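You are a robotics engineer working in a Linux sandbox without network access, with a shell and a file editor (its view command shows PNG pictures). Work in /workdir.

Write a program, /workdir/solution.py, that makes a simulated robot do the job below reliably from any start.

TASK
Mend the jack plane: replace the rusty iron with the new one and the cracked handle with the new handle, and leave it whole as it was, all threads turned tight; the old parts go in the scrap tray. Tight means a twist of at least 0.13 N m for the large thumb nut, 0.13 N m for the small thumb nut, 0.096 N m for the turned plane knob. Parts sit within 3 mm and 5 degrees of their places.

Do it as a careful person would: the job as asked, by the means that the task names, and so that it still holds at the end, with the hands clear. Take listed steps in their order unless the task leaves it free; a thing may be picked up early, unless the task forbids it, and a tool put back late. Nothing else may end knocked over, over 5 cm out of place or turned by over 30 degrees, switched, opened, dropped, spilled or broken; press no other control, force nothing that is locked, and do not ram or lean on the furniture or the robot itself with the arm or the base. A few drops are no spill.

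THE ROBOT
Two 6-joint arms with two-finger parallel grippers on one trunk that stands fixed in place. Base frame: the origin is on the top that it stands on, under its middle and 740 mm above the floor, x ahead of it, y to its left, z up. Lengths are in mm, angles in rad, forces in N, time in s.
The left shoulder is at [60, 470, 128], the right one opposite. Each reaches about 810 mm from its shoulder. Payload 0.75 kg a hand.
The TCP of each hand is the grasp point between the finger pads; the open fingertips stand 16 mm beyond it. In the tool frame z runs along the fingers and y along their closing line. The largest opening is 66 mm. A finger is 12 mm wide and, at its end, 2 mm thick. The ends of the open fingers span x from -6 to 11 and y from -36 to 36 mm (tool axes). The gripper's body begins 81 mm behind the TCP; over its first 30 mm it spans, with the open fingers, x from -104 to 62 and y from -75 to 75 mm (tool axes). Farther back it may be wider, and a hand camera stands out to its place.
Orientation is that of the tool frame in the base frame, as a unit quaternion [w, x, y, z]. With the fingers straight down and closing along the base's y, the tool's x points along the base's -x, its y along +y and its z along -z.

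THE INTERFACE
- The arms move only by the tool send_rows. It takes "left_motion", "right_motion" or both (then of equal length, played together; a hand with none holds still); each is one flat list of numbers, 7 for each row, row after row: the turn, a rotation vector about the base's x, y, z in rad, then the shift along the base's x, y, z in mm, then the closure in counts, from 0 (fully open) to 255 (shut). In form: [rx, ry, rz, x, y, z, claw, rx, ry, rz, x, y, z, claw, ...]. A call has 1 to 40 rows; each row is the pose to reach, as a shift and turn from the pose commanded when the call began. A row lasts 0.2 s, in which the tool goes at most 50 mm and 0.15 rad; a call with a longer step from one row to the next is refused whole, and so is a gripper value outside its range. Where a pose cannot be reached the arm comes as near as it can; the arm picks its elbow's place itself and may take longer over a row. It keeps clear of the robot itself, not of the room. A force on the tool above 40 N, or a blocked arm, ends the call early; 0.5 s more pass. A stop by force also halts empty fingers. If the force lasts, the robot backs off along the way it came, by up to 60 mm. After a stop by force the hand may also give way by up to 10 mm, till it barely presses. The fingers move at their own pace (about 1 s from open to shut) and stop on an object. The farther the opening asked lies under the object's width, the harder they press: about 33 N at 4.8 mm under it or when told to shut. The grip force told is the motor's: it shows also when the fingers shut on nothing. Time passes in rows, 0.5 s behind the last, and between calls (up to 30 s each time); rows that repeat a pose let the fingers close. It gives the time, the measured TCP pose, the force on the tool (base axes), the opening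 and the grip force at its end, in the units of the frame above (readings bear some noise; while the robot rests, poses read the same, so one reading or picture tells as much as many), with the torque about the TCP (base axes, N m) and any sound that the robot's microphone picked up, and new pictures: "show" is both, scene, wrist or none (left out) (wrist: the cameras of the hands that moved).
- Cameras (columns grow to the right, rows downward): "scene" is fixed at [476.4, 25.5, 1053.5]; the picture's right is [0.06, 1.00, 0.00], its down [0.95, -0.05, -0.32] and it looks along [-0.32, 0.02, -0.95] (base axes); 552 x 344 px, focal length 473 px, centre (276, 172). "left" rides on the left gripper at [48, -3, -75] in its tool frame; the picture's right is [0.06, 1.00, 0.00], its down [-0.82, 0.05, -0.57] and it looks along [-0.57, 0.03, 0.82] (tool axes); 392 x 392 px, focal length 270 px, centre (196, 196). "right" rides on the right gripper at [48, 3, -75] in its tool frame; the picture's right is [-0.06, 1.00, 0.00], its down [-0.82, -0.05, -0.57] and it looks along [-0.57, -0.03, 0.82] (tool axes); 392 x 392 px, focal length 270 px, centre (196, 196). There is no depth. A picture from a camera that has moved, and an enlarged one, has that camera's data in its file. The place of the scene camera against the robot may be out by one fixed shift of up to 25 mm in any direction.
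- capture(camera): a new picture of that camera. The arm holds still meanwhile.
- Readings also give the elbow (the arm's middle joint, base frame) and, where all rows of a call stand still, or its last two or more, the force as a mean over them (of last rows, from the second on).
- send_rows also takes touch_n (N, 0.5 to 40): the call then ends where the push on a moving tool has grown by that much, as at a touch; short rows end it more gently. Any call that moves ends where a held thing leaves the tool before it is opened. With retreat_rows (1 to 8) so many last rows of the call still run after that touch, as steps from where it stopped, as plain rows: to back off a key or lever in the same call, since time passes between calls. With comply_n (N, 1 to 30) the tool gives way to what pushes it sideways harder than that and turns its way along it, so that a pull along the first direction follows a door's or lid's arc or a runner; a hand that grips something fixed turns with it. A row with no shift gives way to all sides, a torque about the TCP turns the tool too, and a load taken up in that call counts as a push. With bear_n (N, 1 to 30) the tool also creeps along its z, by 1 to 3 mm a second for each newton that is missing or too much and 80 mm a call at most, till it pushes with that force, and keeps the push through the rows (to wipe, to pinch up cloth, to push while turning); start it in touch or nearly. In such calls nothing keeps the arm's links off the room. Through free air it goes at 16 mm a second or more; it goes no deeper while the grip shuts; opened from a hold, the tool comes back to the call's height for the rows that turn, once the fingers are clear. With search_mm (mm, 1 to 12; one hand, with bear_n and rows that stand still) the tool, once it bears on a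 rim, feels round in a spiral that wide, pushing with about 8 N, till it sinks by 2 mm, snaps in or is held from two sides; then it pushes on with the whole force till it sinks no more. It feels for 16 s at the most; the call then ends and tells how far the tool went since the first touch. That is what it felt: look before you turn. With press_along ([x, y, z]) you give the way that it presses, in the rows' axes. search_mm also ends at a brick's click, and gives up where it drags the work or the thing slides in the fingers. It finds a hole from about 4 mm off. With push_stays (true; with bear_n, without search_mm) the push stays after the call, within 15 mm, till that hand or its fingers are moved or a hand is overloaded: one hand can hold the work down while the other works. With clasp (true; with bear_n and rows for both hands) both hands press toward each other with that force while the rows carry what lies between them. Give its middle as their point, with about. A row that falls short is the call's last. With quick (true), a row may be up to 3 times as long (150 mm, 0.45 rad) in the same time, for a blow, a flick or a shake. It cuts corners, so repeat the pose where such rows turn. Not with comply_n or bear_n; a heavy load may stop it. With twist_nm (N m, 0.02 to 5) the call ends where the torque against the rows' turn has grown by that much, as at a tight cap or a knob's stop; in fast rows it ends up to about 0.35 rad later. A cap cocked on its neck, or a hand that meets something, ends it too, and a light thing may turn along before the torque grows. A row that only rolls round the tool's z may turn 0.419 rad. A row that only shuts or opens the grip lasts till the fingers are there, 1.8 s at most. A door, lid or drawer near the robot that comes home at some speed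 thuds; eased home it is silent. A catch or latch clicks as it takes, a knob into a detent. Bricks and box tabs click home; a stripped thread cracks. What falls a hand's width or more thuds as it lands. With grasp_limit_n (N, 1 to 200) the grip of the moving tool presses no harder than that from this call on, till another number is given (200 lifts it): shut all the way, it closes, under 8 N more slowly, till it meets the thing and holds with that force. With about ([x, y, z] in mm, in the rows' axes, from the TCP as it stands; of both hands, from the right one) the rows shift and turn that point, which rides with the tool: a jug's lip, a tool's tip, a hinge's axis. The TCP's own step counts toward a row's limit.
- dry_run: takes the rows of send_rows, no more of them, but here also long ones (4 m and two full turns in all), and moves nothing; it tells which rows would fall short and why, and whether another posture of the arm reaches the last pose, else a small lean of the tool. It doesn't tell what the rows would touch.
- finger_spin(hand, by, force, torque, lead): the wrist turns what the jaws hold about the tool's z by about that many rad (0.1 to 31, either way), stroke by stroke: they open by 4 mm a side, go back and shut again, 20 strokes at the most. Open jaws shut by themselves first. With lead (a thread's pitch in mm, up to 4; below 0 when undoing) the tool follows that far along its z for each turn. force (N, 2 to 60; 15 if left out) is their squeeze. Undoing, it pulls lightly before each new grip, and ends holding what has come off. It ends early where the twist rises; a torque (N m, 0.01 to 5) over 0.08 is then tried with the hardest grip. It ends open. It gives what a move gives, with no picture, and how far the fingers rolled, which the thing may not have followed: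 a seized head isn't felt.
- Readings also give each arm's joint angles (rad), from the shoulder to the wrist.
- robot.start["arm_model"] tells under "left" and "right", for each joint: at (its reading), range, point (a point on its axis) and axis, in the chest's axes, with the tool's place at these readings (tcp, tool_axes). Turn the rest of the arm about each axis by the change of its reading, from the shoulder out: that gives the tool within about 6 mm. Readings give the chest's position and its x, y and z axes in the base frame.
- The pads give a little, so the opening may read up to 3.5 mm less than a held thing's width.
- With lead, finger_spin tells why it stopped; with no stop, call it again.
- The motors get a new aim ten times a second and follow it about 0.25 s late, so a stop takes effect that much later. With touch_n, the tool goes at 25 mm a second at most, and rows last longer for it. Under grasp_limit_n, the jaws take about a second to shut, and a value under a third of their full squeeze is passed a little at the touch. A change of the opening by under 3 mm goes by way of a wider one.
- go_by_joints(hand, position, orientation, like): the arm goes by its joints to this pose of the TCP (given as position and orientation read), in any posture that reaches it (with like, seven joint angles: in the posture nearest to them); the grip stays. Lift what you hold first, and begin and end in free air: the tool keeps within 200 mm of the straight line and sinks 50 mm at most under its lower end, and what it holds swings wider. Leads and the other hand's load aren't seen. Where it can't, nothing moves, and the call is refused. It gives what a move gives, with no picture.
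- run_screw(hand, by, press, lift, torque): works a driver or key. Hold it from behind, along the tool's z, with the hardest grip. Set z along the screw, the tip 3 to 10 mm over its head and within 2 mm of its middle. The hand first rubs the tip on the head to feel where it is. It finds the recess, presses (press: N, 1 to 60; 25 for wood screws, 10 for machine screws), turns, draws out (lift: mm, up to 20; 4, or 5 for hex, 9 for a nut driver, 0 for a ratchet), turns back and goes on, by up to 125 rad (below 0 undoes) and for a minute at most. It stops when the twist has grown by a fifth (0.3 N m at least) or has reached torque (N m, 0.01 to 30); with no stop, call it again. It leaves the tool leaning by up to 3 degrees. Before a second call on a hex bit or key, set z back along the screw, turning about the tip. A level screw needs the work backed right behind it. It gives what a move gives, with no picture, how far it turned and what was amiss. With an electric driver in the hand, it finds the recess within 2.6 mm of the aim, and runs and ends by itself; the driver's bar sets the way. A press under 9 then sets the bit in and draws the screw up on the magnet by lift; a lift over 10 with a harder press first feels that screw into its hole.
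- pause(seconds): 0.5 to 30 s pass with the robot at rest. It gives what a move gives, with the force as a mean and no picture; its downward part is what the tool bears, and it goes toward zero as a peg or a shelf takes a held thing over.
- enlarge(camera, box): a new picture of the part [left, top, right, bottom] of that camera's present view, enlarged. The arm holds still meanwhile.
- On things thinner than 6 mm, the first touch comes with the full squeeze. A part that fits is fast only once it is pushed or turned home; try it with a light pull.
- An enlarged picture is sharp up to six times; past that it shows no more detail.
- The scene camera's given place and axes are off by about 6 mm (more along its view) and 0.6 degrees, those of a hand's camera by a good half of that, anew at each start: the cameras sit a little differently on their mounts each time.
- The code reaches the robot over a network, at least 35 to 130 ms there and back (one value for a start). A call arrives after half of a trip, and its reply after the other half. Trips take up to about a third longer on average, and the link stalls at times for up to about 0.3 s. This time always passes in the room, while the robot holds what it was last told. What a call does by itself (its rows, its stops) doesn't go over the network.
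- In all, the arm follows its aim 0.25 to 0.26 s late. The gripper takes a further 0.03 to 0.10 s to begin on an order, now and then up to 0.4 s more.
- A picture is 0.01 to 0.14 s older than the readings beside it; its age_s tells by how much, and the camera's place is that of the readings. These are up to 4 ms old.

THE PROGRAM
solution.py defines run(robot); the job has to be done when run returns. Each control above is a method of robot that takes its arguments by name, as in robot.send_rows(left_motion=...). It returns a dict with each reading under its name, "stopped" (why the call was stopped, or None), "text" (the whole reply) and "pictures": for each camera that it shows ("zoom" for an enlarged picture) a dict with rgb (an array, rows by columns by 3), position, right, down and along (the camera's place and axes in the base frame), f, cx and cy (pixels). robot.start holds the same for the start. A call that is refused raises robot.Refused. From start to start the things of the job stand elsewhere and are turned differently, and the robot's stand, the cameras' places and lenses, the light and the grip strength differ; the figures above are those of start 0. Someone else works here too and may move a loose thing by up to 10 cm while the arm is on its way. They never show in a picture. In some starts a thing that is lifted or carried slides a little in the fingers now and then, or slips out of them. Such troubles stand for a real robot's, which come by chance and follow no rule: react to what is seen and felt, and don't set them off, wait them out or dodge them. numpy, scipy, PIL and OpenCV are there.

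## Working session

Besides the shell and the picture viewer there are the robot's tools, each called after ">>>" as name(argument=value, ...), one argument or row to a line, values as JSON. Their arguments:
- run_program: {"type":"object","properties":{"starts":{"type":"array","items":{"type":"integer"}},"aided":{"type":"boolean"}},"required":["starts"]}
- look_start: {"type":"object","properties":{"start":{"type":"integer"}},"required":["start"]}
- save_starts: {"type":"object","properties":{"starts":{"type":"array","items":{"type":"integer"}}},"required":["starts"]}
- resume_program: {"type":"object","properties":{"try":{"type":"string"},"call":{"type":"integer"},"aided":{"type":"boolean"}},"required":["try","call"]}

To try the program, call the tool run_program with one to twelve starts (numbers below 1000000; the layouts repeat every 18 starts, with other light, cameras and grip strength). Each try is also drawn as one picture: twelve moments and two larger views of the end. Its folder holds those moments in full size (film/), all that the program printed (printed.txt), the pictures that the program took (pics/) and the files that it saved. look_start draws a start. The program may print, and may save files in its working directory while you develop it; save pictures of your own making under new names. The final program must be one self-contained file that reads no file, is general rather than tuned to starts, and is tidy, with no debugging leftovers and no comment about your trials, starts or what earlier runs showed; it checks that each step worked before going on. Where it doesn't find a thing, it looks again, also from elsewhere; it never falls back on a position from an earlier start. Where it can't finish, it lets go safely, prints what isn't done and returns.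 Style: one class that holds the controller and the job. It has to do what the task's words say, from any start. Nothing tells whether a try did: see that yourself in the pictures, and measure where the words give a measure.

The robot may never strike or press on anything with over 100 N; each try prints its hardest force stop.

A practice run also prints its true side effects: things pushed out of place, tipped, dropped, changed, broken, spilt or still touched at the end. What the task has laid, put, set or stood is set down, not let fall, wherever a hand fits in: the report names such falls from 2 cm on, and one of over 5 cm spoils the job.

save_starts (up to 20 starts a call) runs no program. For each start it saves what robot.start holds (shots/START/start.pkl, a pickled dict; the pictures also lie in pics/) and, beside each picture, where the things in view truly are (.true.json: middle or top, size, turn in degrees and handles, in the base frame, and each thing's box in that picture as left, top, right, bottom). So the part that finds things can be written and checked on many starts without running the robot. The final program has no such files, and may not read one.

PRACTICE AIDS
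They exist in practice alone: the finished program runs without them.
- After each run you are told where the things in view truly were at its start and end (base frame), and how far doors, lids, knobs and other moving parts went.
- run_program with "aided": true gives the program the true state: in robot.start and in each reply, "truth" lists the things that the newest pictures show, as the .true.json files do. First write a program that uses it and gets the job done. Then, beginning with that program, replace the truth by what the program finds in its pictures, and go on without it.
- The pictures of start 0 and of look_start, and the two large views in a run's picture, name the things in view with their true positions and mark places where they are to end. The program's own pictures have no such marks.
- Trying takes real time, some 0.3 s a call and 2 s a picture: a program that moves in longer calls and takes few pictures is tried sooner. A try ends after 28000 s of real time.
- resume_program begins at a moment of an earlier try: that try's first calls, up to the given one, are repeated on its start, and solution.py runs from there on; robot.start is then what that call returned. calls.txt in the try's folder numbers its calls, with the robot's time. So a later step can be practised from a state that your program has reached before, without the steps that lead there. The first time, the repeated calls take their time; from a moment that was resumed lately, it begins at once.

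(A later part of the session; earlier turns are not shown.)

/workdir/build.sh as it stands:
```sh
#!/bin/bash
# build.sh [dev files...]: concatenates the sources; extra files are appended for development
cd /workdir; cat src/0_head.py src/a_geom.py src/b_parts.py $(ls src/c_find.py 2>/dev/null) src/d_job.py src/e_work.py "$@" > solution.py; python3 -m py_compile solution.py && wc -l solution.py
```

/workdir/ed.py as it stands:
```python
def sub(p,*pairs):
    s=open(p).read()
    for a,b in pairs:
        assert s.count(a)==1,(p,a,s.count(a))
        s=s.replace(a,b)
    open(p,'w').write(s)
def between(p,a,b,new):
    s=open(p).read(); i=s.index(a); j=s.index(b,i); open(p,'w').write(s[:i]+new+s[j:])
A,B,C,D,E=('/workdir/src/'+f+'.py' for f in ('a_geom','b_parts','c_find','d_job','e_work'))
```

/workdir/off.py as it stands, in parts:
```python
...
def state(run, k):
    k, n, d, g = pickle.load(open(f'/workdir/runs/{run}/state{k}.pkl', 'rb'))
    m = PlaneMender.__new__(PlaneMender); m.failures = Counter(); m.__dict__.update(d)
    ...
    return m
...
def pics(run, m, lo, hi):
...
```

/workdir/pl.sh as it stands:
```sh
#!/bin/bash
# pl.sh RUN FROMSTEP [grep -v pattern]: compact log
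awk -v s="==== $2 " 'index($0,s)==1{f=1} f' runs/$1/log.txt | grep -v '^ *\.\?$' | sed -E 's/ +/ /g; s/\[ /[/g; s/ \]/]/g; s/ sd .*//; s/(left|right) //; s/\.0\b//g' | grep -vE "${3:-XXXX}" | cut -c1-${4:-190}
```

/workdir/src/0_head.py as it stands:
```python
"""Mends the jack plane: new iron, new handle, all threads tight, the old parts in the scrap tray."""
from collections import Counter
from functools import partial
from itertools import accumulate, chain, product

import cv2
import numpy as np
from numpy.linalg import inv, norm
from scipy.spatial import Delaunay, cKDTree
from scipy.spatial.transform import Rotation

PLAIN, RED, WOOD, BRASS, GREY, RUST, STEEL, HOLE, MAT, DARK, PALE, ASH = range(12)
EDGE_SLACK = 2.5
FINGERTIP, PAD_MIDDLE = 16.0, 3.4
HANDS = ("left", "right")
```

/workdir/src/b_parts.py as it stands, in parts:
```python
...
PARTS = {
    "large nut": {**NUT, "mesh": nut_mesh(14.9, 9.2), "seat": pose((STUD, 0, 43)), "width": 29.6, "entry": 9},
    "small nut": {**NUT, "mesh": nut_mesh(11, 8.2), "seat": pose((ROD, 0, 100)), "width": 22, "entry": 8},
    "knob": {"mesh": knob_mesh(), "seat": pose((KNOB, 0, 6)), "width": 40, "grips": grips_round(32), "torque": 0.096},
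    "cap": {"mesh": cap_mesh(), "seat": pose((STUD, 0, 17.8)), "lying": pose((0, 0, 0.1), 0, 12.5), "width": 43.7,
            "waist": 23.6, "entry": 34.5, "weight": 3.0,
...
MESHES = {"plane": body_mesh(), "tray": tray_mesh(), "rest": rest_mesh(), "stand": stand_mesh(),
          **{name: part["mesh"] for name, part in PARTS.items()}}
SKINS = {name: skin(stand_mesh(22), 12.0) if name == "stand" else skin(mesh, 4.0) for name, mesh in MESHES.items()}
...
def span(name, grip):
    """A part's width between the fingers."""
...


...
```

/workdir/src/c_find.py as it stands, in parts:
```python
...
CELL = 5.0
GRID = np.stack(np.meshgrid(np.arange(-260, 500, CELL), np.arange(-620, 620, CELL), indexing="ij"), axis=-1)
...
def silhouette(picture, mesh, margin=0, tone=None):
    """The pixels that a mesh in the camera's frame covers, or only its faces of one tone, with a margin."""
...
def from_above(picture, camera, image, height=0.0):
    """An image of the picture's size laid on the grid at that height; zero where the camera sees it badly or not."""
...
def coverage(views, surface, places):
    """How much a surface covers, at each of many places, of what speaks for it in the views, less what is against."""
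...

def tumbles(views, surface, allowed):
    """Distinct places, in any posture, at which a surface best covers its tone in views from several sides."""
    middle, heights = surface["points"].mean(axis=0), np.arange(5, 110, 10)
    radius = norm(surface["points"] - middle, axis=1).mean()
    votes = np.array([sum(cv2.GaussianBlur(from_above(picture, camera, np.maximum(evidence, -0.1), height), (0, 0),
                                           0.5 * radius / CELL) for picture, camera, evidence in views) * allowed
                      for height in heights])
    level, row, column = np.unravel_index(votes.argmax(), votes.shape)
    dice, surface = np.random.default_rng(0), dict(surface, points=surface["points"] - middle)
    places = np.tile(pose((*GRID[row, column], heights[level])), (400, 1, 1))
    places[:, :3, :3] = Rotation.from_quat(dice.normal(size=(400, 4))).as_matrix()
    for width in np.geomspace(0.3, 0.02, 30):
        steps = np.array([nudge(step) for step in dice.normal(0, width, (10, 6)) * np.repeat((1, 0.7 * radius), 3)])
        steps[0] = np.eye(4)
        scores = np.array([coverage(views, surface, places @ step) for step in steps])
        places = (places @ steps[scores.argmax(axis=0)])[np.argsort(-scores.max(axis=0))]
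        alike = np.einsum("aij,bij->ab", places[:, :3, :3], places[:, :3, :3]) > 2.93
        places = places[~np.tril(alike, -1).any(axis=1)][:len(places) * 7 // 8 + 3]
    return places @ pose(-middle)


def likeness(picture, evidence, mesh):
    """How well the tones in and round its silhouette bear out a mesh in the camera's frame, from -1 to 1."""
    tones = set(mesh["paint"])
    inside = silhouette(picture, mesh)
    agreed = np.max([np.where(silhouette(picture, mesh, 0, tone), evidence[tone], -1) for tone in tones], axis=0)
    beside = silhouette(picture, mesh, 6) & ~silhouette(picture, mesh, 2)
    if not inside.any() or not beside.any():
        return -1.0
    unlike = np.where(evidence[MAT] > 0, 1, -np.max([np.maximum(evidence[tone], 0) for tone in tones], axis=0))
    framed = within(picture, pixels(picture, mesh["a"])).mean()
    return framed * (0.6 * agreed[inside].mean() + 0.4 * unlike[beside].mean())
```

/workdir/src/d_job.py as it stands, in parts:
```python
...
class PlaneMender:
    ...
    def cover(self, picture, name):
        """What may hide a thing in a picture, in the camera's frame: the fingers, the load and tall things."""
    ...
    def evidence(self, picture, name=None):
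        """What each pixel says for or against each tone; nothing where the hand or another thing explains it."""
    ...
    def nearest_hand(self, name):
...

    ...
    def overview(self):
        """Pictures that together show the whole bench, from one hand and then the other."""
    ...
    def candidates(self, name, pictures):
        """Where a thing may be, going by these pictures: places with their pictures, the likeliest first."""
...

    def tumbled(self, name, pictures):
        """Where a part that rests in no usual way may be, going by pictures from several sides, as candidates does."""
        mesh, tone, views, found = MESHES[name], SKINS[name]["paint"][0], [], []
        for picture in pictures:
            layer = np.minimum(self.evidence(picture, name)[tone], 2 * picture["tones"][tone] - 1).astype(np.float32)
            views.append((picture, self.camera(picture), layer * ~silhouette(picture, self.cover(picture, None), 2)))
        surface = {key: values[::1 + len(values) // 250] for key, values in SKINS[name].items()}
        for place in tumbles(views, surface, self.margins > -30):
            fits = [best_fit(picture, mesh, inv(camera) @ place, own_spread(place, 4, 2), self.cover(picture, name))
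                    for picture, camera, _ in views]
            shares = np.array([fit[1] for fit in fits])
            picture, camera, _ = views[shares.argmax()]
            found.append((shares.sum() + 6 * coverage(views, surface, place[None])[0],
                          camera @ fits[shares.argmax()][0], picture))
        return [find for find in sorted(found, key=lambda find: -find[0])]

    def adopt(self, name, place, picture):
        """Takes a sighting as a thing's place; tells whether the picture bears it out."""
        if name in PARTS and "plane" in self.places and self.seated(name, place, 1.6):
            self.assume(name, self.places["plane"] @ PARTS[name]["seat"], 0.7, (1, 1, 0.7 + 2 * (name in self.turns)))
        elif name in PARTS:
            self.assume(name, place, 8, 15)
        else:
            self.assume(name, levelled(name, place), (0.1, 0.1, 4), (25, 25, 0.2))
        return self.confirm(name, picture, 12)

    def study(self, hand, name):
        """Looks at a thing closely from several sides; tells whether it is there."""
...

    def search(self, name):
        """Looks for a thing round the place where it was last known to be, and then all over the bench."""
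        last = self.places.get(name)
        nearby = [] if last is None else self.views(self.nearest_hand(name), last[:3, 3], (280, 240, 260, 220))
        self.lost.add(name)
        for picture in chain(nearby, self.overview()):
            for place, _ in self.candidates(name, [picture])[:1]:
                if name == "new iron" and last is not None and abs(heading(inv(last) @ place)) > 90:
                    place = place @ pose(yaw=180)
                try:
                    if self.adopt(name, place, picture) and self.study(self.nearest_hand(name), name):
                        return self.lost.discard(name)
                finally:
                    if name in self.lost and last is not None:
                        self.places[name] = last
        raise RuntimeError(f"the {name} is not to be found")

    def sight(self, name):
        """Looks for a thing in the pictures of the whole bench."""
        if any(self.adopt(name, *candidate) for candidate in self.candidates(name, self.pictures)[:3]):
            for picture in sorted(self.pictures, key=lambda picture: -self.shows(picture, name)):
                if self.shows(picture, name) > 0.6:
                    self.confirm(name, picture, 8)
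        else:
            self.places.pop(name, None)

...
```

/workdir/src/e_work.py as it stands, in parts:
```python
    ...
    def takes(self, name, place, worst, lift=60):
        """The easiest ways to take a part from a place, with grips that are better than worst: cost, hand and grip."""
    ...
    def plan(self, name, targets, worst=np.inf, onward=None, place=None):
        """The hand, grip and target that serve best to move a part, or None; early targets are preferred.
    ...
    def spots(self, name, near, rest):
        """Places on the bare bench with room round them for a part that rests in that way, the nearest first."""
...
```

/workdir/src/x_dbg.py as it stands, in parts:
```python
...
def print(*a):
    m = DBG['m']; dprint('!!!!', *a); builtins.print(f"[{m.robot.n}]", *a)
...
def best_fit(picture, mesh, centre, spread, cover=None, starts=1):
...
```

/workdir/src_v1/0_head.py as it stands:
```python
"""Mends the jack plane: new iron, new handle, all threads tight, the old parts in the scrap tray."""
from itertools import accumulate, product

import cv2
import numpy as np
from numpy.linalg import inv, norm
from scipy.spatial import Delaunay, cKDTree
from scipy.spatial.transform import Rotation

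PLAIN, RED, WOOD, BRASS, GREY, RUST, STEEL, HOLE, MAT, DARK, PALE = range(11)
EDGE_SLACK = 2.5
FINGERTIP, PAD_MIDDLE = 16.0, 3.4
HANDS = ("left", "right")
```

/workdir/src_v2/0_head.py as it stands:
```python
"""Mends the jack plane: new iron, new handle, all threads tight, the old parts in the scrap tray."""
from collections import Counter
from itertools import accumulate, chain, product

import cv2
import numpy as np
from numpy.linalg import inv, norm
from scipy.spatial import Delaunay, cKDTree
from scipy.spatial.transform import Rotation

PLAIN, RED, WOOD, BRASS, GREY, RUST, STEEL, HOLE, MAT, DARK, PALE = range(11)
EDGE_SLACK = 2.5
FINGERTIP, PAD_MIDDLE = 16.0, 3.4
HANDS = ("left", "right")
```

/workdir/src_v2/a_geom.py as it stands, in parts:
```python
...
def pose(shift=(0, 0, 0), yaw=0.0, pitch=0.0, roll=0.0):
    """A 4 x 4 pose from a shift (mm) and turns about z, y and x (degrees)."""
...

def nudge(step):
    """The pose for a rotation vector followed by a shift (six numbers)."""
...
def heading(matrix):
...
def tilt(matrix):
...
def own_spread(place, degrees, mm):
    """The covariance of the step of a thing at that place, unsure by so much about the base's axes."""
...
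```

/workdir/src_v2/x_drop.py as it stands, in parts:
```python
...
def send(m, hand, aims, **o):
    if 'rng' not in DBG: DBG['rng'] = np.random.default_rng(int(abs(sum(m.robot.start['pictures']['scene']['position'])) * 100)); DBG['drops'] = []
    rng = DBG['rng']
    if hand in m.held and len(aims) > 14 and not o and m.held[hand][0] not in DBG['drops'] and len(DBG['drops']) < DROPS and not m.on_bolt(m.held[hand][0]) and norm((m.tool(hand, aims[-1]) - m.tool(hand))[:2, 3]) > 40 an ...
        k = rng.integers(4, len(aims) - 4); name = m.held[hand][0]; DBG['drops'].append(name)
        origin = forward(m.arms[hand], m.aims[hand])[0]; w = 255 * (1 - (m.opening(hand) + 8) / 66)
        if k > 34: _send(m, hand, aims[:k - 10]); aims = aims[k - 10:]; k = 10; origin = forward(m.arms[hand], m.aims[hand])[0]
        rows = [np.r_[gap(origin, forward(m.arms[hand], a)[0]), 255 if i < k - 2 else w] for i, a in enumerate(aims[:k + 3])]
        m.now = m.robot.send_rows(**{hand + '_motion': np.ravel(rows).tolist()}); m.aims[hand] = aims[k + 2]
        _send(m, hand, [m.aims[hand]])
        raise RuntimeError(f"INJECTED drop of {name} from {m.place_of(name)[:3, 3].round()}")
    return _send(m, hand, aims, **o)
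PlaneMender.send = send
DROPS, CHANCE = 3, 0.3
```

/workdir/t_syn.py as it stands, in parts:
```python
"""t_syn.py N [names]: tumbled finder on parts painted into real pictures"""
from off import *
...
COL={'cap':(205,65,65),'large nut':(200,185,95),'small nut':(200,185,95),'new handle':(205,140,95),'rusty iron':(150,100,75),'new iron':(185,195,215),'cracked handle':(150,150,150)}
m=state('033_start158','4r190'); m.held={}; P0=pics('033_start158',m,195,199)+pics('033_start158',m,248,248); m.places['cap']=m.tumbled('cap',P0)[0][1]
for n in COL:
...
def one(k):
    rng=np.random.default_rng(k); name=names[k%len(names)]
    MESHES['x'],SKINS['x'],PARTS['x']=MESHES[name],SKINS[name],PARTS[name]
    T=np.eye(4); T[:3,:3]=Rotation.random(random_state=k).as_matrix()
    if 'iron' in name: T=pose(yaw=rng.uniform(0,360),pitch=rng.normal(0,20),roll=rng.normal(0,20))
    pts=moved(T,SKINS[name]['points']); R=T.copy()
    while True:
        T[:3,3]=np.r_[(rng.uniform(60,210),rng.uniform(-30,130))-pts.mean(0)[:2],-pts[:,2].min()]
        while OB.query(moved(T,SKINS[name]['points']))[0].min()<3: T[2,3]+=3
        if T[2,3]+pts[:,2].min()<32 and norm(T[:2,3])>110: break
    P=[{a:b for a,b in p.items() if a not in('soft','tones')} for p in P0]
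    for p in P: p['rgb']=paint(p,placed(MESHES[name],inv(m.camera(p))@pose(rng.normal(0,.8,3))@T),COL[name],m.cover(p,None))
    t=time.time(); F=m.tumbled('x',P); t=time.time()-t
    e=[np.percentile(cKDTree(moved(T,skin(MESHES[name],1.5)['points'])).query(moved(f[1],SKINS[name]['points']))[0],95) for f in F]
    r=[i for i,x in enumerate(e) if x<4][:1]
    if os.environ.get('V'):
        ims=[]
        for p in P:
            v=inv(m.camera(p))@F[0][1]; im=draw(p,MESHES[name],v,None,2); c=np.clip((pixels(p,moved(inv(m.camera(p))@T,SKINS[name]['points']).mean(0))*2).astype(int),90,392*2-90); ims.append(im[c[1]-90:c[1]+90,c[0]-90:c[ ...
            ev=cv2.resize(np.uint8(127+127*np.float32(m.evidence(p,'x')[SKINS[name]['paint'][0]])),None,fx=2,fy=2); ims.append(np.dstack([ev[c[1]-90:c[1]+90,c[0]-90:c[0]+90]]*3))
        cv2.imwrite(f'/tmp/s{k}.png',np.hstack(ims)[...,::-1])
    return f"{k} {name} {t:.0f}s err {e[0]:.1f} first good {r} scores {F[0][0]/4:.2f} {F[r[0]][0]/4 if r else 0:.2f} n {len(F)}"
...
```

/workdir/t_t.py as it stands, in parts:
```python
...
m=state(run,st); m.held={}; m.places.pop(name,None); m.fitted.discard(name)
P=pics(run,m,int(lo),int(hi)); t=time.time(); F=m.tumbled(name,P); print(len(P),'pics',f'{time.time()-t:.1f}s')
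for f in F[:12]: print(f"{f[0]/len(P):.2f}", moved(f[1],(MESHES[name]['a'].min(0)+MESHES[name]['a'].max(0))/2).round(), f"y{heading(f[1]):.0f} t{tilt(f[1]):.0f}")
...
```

View /tmp/m.png

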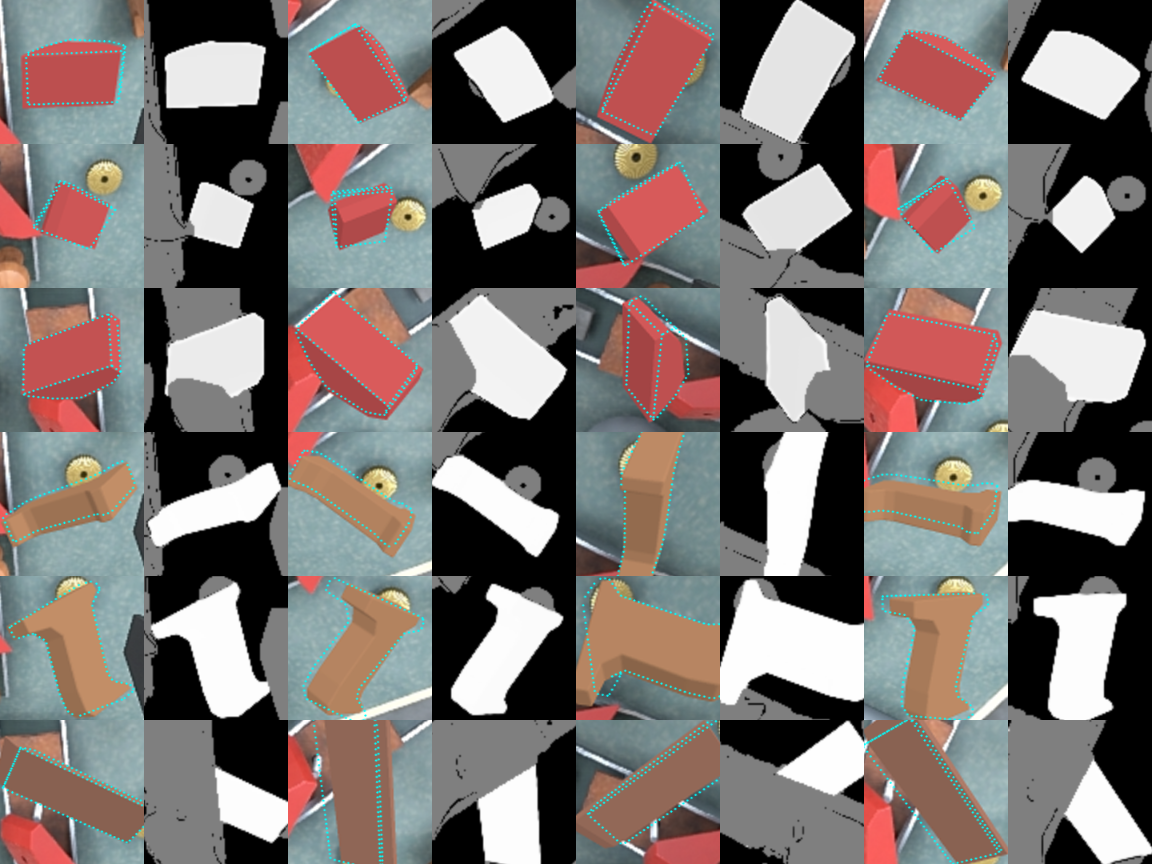

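```bash
cd /workdir && python3 - <<'EOF'
from ed import *
between(C,"def tumbles(","def likeness(",'''def climb(score, places, widths, radius):
    """Steps each of the places uphill in the score, and drops the worst and the alike on the way; the best first."""
    dice = np.random.default_rng(0)
    for width in widths:
        ways = np.linalg.qr(dice.normal(size=(6, 6)))[0] * width * np.repeat((1, 0.7 * radius), 3)
        steps = np.array([nudge(way) for way in (np.zeros(6), *ways, *-ways)])
        scores = np.array([score(places @ step) for step in steps])
        places = (places @ steps[scores.argmax(axis=0)])[np.argsort(-scores.max(axis=0))]
        alike = np.einsum("aij,bij->ab", places[:, :3, :3], places[:, :3, :3]) > 2.93
        places = places[~np.tril(alike, -1).any(axis=1)][:len(places) * 7 // 8 + 2]
    return places


def tumbles(views, surface, allowed):
    """Distinct places, in any posture, at which a surface best covers its tone in views from several sides."""
    middle, heights = surface["points"].mean(axis=0), np.arange(5, 110, 10)
    surface = dict(surface, points=surface["points"] - middle)
    score, radius = partial(coverage, views, surface), norm(surface["points"], axis=1).mean()
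    votes = np.array([sum(cv2.GaussianBlur(from_above(picture, camera, np.maximum(evidence, -0.1), height), (0, 0),
                                           0.5 * radius / CELL) for picture, camera, evidence in views) * allowed
                      for height in heights])
    level, row, column = np.unravel_index(votes.argmax(), votes.shape)
    places = np.tile(pose((*GRID[row, column], heights[level])), (300, 1, 1))
    places[:, :3, :3] = Rotation.from_quat(np.random.default_rng(0).normal(size=(300, 4))).as_matrix()
    places = climb(score, places, np.geomspace(0.5, 0.1, 20), radius)
    halves = [np.eye(4), *(nudge(np.r_[np.pi * axis, 0, 0, 0]) for axis in np.linalg.svd(surface["points"])[2])]
    places = np.array([place @ half for place in places[:8] for half in halves])
    return climb(score, places, np.geomspace(0.25, 0.02, 30), radius)[:10] @ pose(-middle)


''')
between(D,"    def tumbled(","    def adopt(",'''    def tumbled(self, name, pictures, allowed):
        """Where in the allowed part of the grid a part in any posture may be, going by pictures from several sides."""
        mesh, tone, views, found = MESHES[name], SKINS[name]["paint"][0], [], []
        for picture in pictures:
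            layer = np.minimum(self.evidence(picture, name)[tone], 2 * picture["tones"][tone] - 1).astype(np.float32)
            views.append((picture, self.camera(picture), layer * ~silhouette(picture, self.cover(picture, None), 2)))
        surface = {key: values[::1 + len(values) // 250] for key, values in SKINS[name].items()}
        for place in tumbles(views, surface, allowed):
            spread, shares = own_spread(place, 5, 3), []
            for picture, camera, _ in 2 * views:
                view, share, spread = best_fit(picture, mesh, inv(camera) @ place, spread + own_spread(place, 0.3, 0.7),
                                               self.cover(picture, name))
                place = camera @ view
                shares.append(share)
            found.append((sum(shares[len(views):]) + 3 * coverage(views, surface, place[None])[0],
                          place, pictures[np.argmax(shares[len(views):])]))
        return [find for find in sorted(found, key=lambda find: -find[0])]

''')
for f,a,b in (('t_syn.py',"m.tumbled('cap',P0)","m.tumbled('cap',P0,AL)"),('t_syn.py',"m.tumbled('x',P)","m.tumbled('x',P,AL)"),('t_syn.py',"m.held={};","m.held={}; AL=(m.margins>0)&(norm(GRID-(130,30),axis=2)<180);"),('t_t.py',"m.tumbled(name,P)","m.tumbled(name,P,m.margins>0)")):
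    s=open(f).read(); assert a in s; open(f,'w').write(s.replace(a,b))
EOF
./build.sh; V=1 python3 t_syn.py 42 | awk '{ if ($0 !~ /good \[0\]/) print }'; python3 t_t.py 033_start158 4r190 cap 195 201 | head -4
```

```text
1899 solution.py
{'cap': array([208.,  87.,  88.]), 'large nut': array([196., 177., 116.]), 'small nut': array([235., 223., 155.]), 'new handle': array([187., 136., 100.]), 'rusty iron': array([168., 120., 101.]), 'new iron': array([252., 258., 264.]), 'cracked handle': array([138., 142., 145.])}
2 small nut 3s err 4.2 first good [2] scores 1.52 1.39 n 10
5 new iron 3s err 230.9 first good [] scores 1.11 0.00 n 10
6 cracked handle 4s err 43.2 first good [] scores 0.68 0.00 n 10
8 large nut 4s err 4.5 first good [] scores 1.38 0.00 n 10
9 small nut 3s err 117.5 first good [] scores 0.21 0.00 n 10
16 small nut 3s err 4.0 first good [1] scores 1.58 1.46 n 10
20 cracked handle 4s err 17.1 first good [] scores 0.94 0.00 n 10
22 large nut 4s err 6.5 first good [] scores 1.03 0.00 n 10
26 new iron 3s err 295.4 first good [] scores 1.12 0.00 n 10
28 cap 4s err 9.1 first good [] scores 1.14 0.00 n 10
29 large nut 3s err 4.4 first good [] scores 1.57 0.00 n 10
33 new iron 3s err 283.3 first good [] scores 1.11 0.00 n 10
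34 cracked handle 4s err 19.0 first good [] scores 0.83 0.00 n 9
37 small nut 3s err 4.3 first good [1] scores 1.54 1.51 n 10
4 pics 3.6s
1.43 [109. -18.  35.] y116 t51
1.02 [106. -16.  36.] y-40 t57
0.94 [110. -17.  31.] y119 t119
```

```bash
cd /workdir && python3 - <<'EOF'
from ed import *
sub(D,("        return [find for find in sorted(found, key=lambda find: -find[0])]\n","        return [find[1:] for find in sorted(found, key=lambda find: -find[0]) if find[0] > 1.5]\n"))
between(D,"    def search(","    def sight(",'''    def guesses(self, name, last):
        """Places that a thing may have, with their pictures: round its last place first, then all over the bench."""
        rounds = [(self.overview(), True)]
        if last is not None:
            nearby = self.views(self.nearest_hand(name), last[:3, 3], (280, 240, 260, 220))
            rounds.insert(0, (nearby, norm(GRID - last[:2, 3], axis=2) < 180))
        for shots, allowed in rounds:
            pictures = []
            for picture in shots:
                pictures.append(picture)
                yield from self.candidates(name, [picture])[:1]
            if name in PARTS and len(pictures) > 1:
                yield from self.tumbled(name, pictures, allowed & (self.margins > 0))[:2]

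    def search(self, name):
        """Looks for a thing till a close look bears out a guess."""
        last = self.places.get(name)
        self.lost.add(name)
        for place, picture in self.guesses(name, last):
            if name == "new iron" and last is not None and abs(heading(inv(last) @ place)) > 90:
                place = place @ pose(yaw=180)
            try:
                if self.adopt(name, place, picture) and self.study(self.nearest_hand(name), name):
                    return self.lost.discard(name)
            finally:
                if name in self.lost and last is not None:
                    self.places[name] = last
        raise RuntimeError(f"the {name} is not to be found")

''')
s=open('src/0_head.py').read(); open('src/0_head.py','w').write(s.replace("accumulate, chain, product","accumulate, product"))
EOF
grep -n "chain" src/[a-e]*.py; ./build.sh; cat > /tmp/p.py <<'EOF'
import sys; sys.path.insert(0,'/workdir')
from off import *
m=state('033_start158','4r190'); m.held={}; P=pics('033_start158',m,195,201); m.places['cap']=m.tumbled('cap',P,m.margins>0)[0][0]
T=m.takes('cap',m.places['cap'],np.inf)
for c,h,g in T[:8]: print(round(c,1),h,(m.places['cap']@g)[:3,3].round(),round(180-tilt(m.places['cap']@g)),span('cap',g))
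r=m.plan('cap',m.spots('cap',m.places['cap'][:2,3],PARTS['cap']['lying'])); print(r and (r[0],r[2][:3,3],180-tilt(r[2]@r[1])))
EOF
python3 /tmp/p.py; cat mkresume.py
```

```text
1911 solution.py
4.5 left [111.  -1.  58.] 41 23.6
4.8 left [117.  -9.  56.] 41 23.6
5.4 right [117.  -9.  56.] 41 23.6
5.4 right [113.  -4.  58.] 41 23.6
7.6 right [117. -12.  55.] 61 23.6
8.1 right [118. -17.  50.] 61 23.6
9.5 right [118. -15.  52.] 72 23.6
None
import sys,pickle,base64
b=open(f'runs/{sys.argv[1]}/state{sys.argv[2]}.pkl','rb').read()
open('src/x_state.py','w').write(f'STATE = {base64.b64encode(b)!r}\n'+(f'LAST = {sys.argv[3]}\n' if len(sys.argv)>3 else '')+('RECOVER = 1\n' if 'r' in sys.argv[2] else ''))
print('call',pickle.loads(b)[1])
```

```bash
cd /workdir; python3 mkresume.py 033_start158 4r190 5 && ./build.sh src/x_dbg.py src/x_state.py; sed -n '188,192p' runs/033_start158/calls.txt
```

```text
call 190
2007 solution.py
188 529.0 s send_rows
189 529.9 s send_rows
190 533.3 s send_rows
191 534.5 s send_rows
192 535.5 s go_by_joints
```

>>> resume_program(
  try="033_start158",
  call=190,
  aided=true,
)

```text
start 158: the program ran to its end; ended at 736 s after 92 calls; force stops 0; side effects: none; picture: runs/034_start158/film.png
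truly, at the start (base frame, mm): jack plane middle [109.0, 36.0, 54.0], turned 99.0 degrees; new iron middle [103.0, 286.0, 14.0], turned 112.0 degrees; lever cap middle [113.0, 14.0, 26.0], turned 99.0 degrees; new handle middle [240.0, 95.0, 47.0], turned 114.0 degrees; turned plane knob middle [128.0, -82.0, 32.0], turned 99.0 degrees; large thumb nut middle [112.0, 20.0, 50.0], turned 99.0 degrees; small thumb nut middle [94.0, 133.0, 107.0], turned 99.0 degrees; rusty iron middle [112.0, 20.0, 16.0], turned 99.0 degrees; cracked handle middle [94.0, 133.0, 53.0], turned 99.0 degrees; scrap top [160.0, -230.0, 4.0], turned 90.0 degrees; scrap tray middle [160.0, -230.0, 14.0], turned 90.0 degrees; iron rest middle [76.0, 274.0, 6.0], turned 112.0 degrees
truly, at the end (base frame, mm): jack plane middle [110.0, 35.0, 54.0], turned 99.0 degrees; new iron middle [103.0, 286.0, 14.0], turned 112.0 degrees; lever cap middle [192.0, 177.0, 9.0], turned -133.0 degrees; new handle middle [240.0, 95.0, 47.0], turned 114.0 degrees; turned plane knob middle [129.0, -84.0, 32.0], turned 99.0 degrees; large thumb nut middle [210.0, 10.0, 7.0], turned -60.0 degrees; small thumb nut middle [94.0, 131.0, 107.0], turned 99.0 degrees; rusty iron middle [113.0, 18.0, 16.0], turned 99.0 degrees; cracked handle middle [94.0, 131.0, 53.0], turned 99.0 degrees; scrap top [160.0, -230.0, 4.0], turned 90.0 degrees; scrap tray middle [160.0, -230.0, 14.0], turned 90.0 degrees; iron rest middle [76.0, 274.0, 6.0], turned 112.0 degrees
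[282] The plane is mended.
```

```bash
cd /workdir && ./pl.sh 034_start158 4 'settle|glide|travel|fit o' 200 | head -50
```

```text
==== 4 set_aside cap call 190 t 533 real 01:22:50
---- recover cap set()
[191-192 t535] anchor [122.15 25.34 159.68] F [0.3, -0.4, -0.1]
[195-195 t540] candidates cap [232.5 -26.3 23.1] y61.4 t175.9 ; [228. -43.4 -1.7] y-110 t11.4 TRUE lever cap [238, -29, 17] 56 180
[195-203 t563] study cap True [234.7 -26.1 24.5] y55.8 t180 fitted False TRUE lever cap [238, -29, 17] 56 180
[203-203 t563] plan cap None
[203-203 t563] plan cap None
[203-203 t563] plan cap None
[203-203 t563] plan cap None
[203-203 t563] plan cap None
[203-203 t563] plan cap None
[203-203 t563] plan cap tool tilt 20 -> [240. -70. 24.5] y45 t180
[205-206 t578] look cap lever cap [238, -29, 17] 56 180
[207-208 t580] look cap lever cap [238, -29, 17] 56 180
[209-210 t584] look cap lever cap [238, -29, 17] 56 180
[215-216 t592] close cap w 43.7 G 32.1
[216-216 t592] take cap [-2.5 0.32 7.44]
[229-230 t615] look cap lever cap [242, -72, 17] 45 180
[230-230 t615] plan cap None
[230-230 t615] plan cap None
[230-230 t615] plan cap tool tilt 45 -> [240. -70. 29.5] y90 t88
[232-233 t624] look cap lever cap [242, -72, 17] 45 180
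[234-235 t627] look cap lever cap [242, -72, 17] 45 180
[236-237 t630] look cap lever cap [242, -72, 17] 45 180
[238-239 t633] close cap w 43.3 G 31.6
[239-239 t633] take cap [-16.24 -0.33 25.04]
[251-252 t665] look cap lever cap [250, -57, 37] 90 90
[252-252 t665] plan cap None
[252-252 t665] plan cap tool tilt 43 -> [180. 180. 0.1] y-135 t12.5
[255-256 t680] look cap lever cap [250, -57, 37] 90 90
[257-258 t683] look cap lever cap [250, -57, 37] 90 90
[259-260 t686] look cap lever cap [250, -57, 37] 90 90
[264-265 t693] close cap w 43.5 G 31.8
[265-265 t693] take cap [11.76 -0.02 36.27]
[280-281 t731] look cap lever cap [192, 177, 9] -133 12
==== 15 withdraw None call 281 t 731.2 real 01:25:08
!!!! The plane is mended.
```

```bash
cd /workdir && python3 - <<'EOF'
s=open('src/x_drop.py').read()
s=s.replace("k = rng.integers(4, len(aims) - 4)","k = rng.integers(4, min(len(aims) - 4, 18) if rng.random() < 0.7 else len(aims) - 4)").replace("DROPS, CHANCE = 3, 0.3","DROPS, CHANCE = 4, 0.4")
open('src/x_drop.py','w').write(s)
EOF
./build.sh src/x_dbg.py src/x_drop.py
```

```text
2021 solution.py
```

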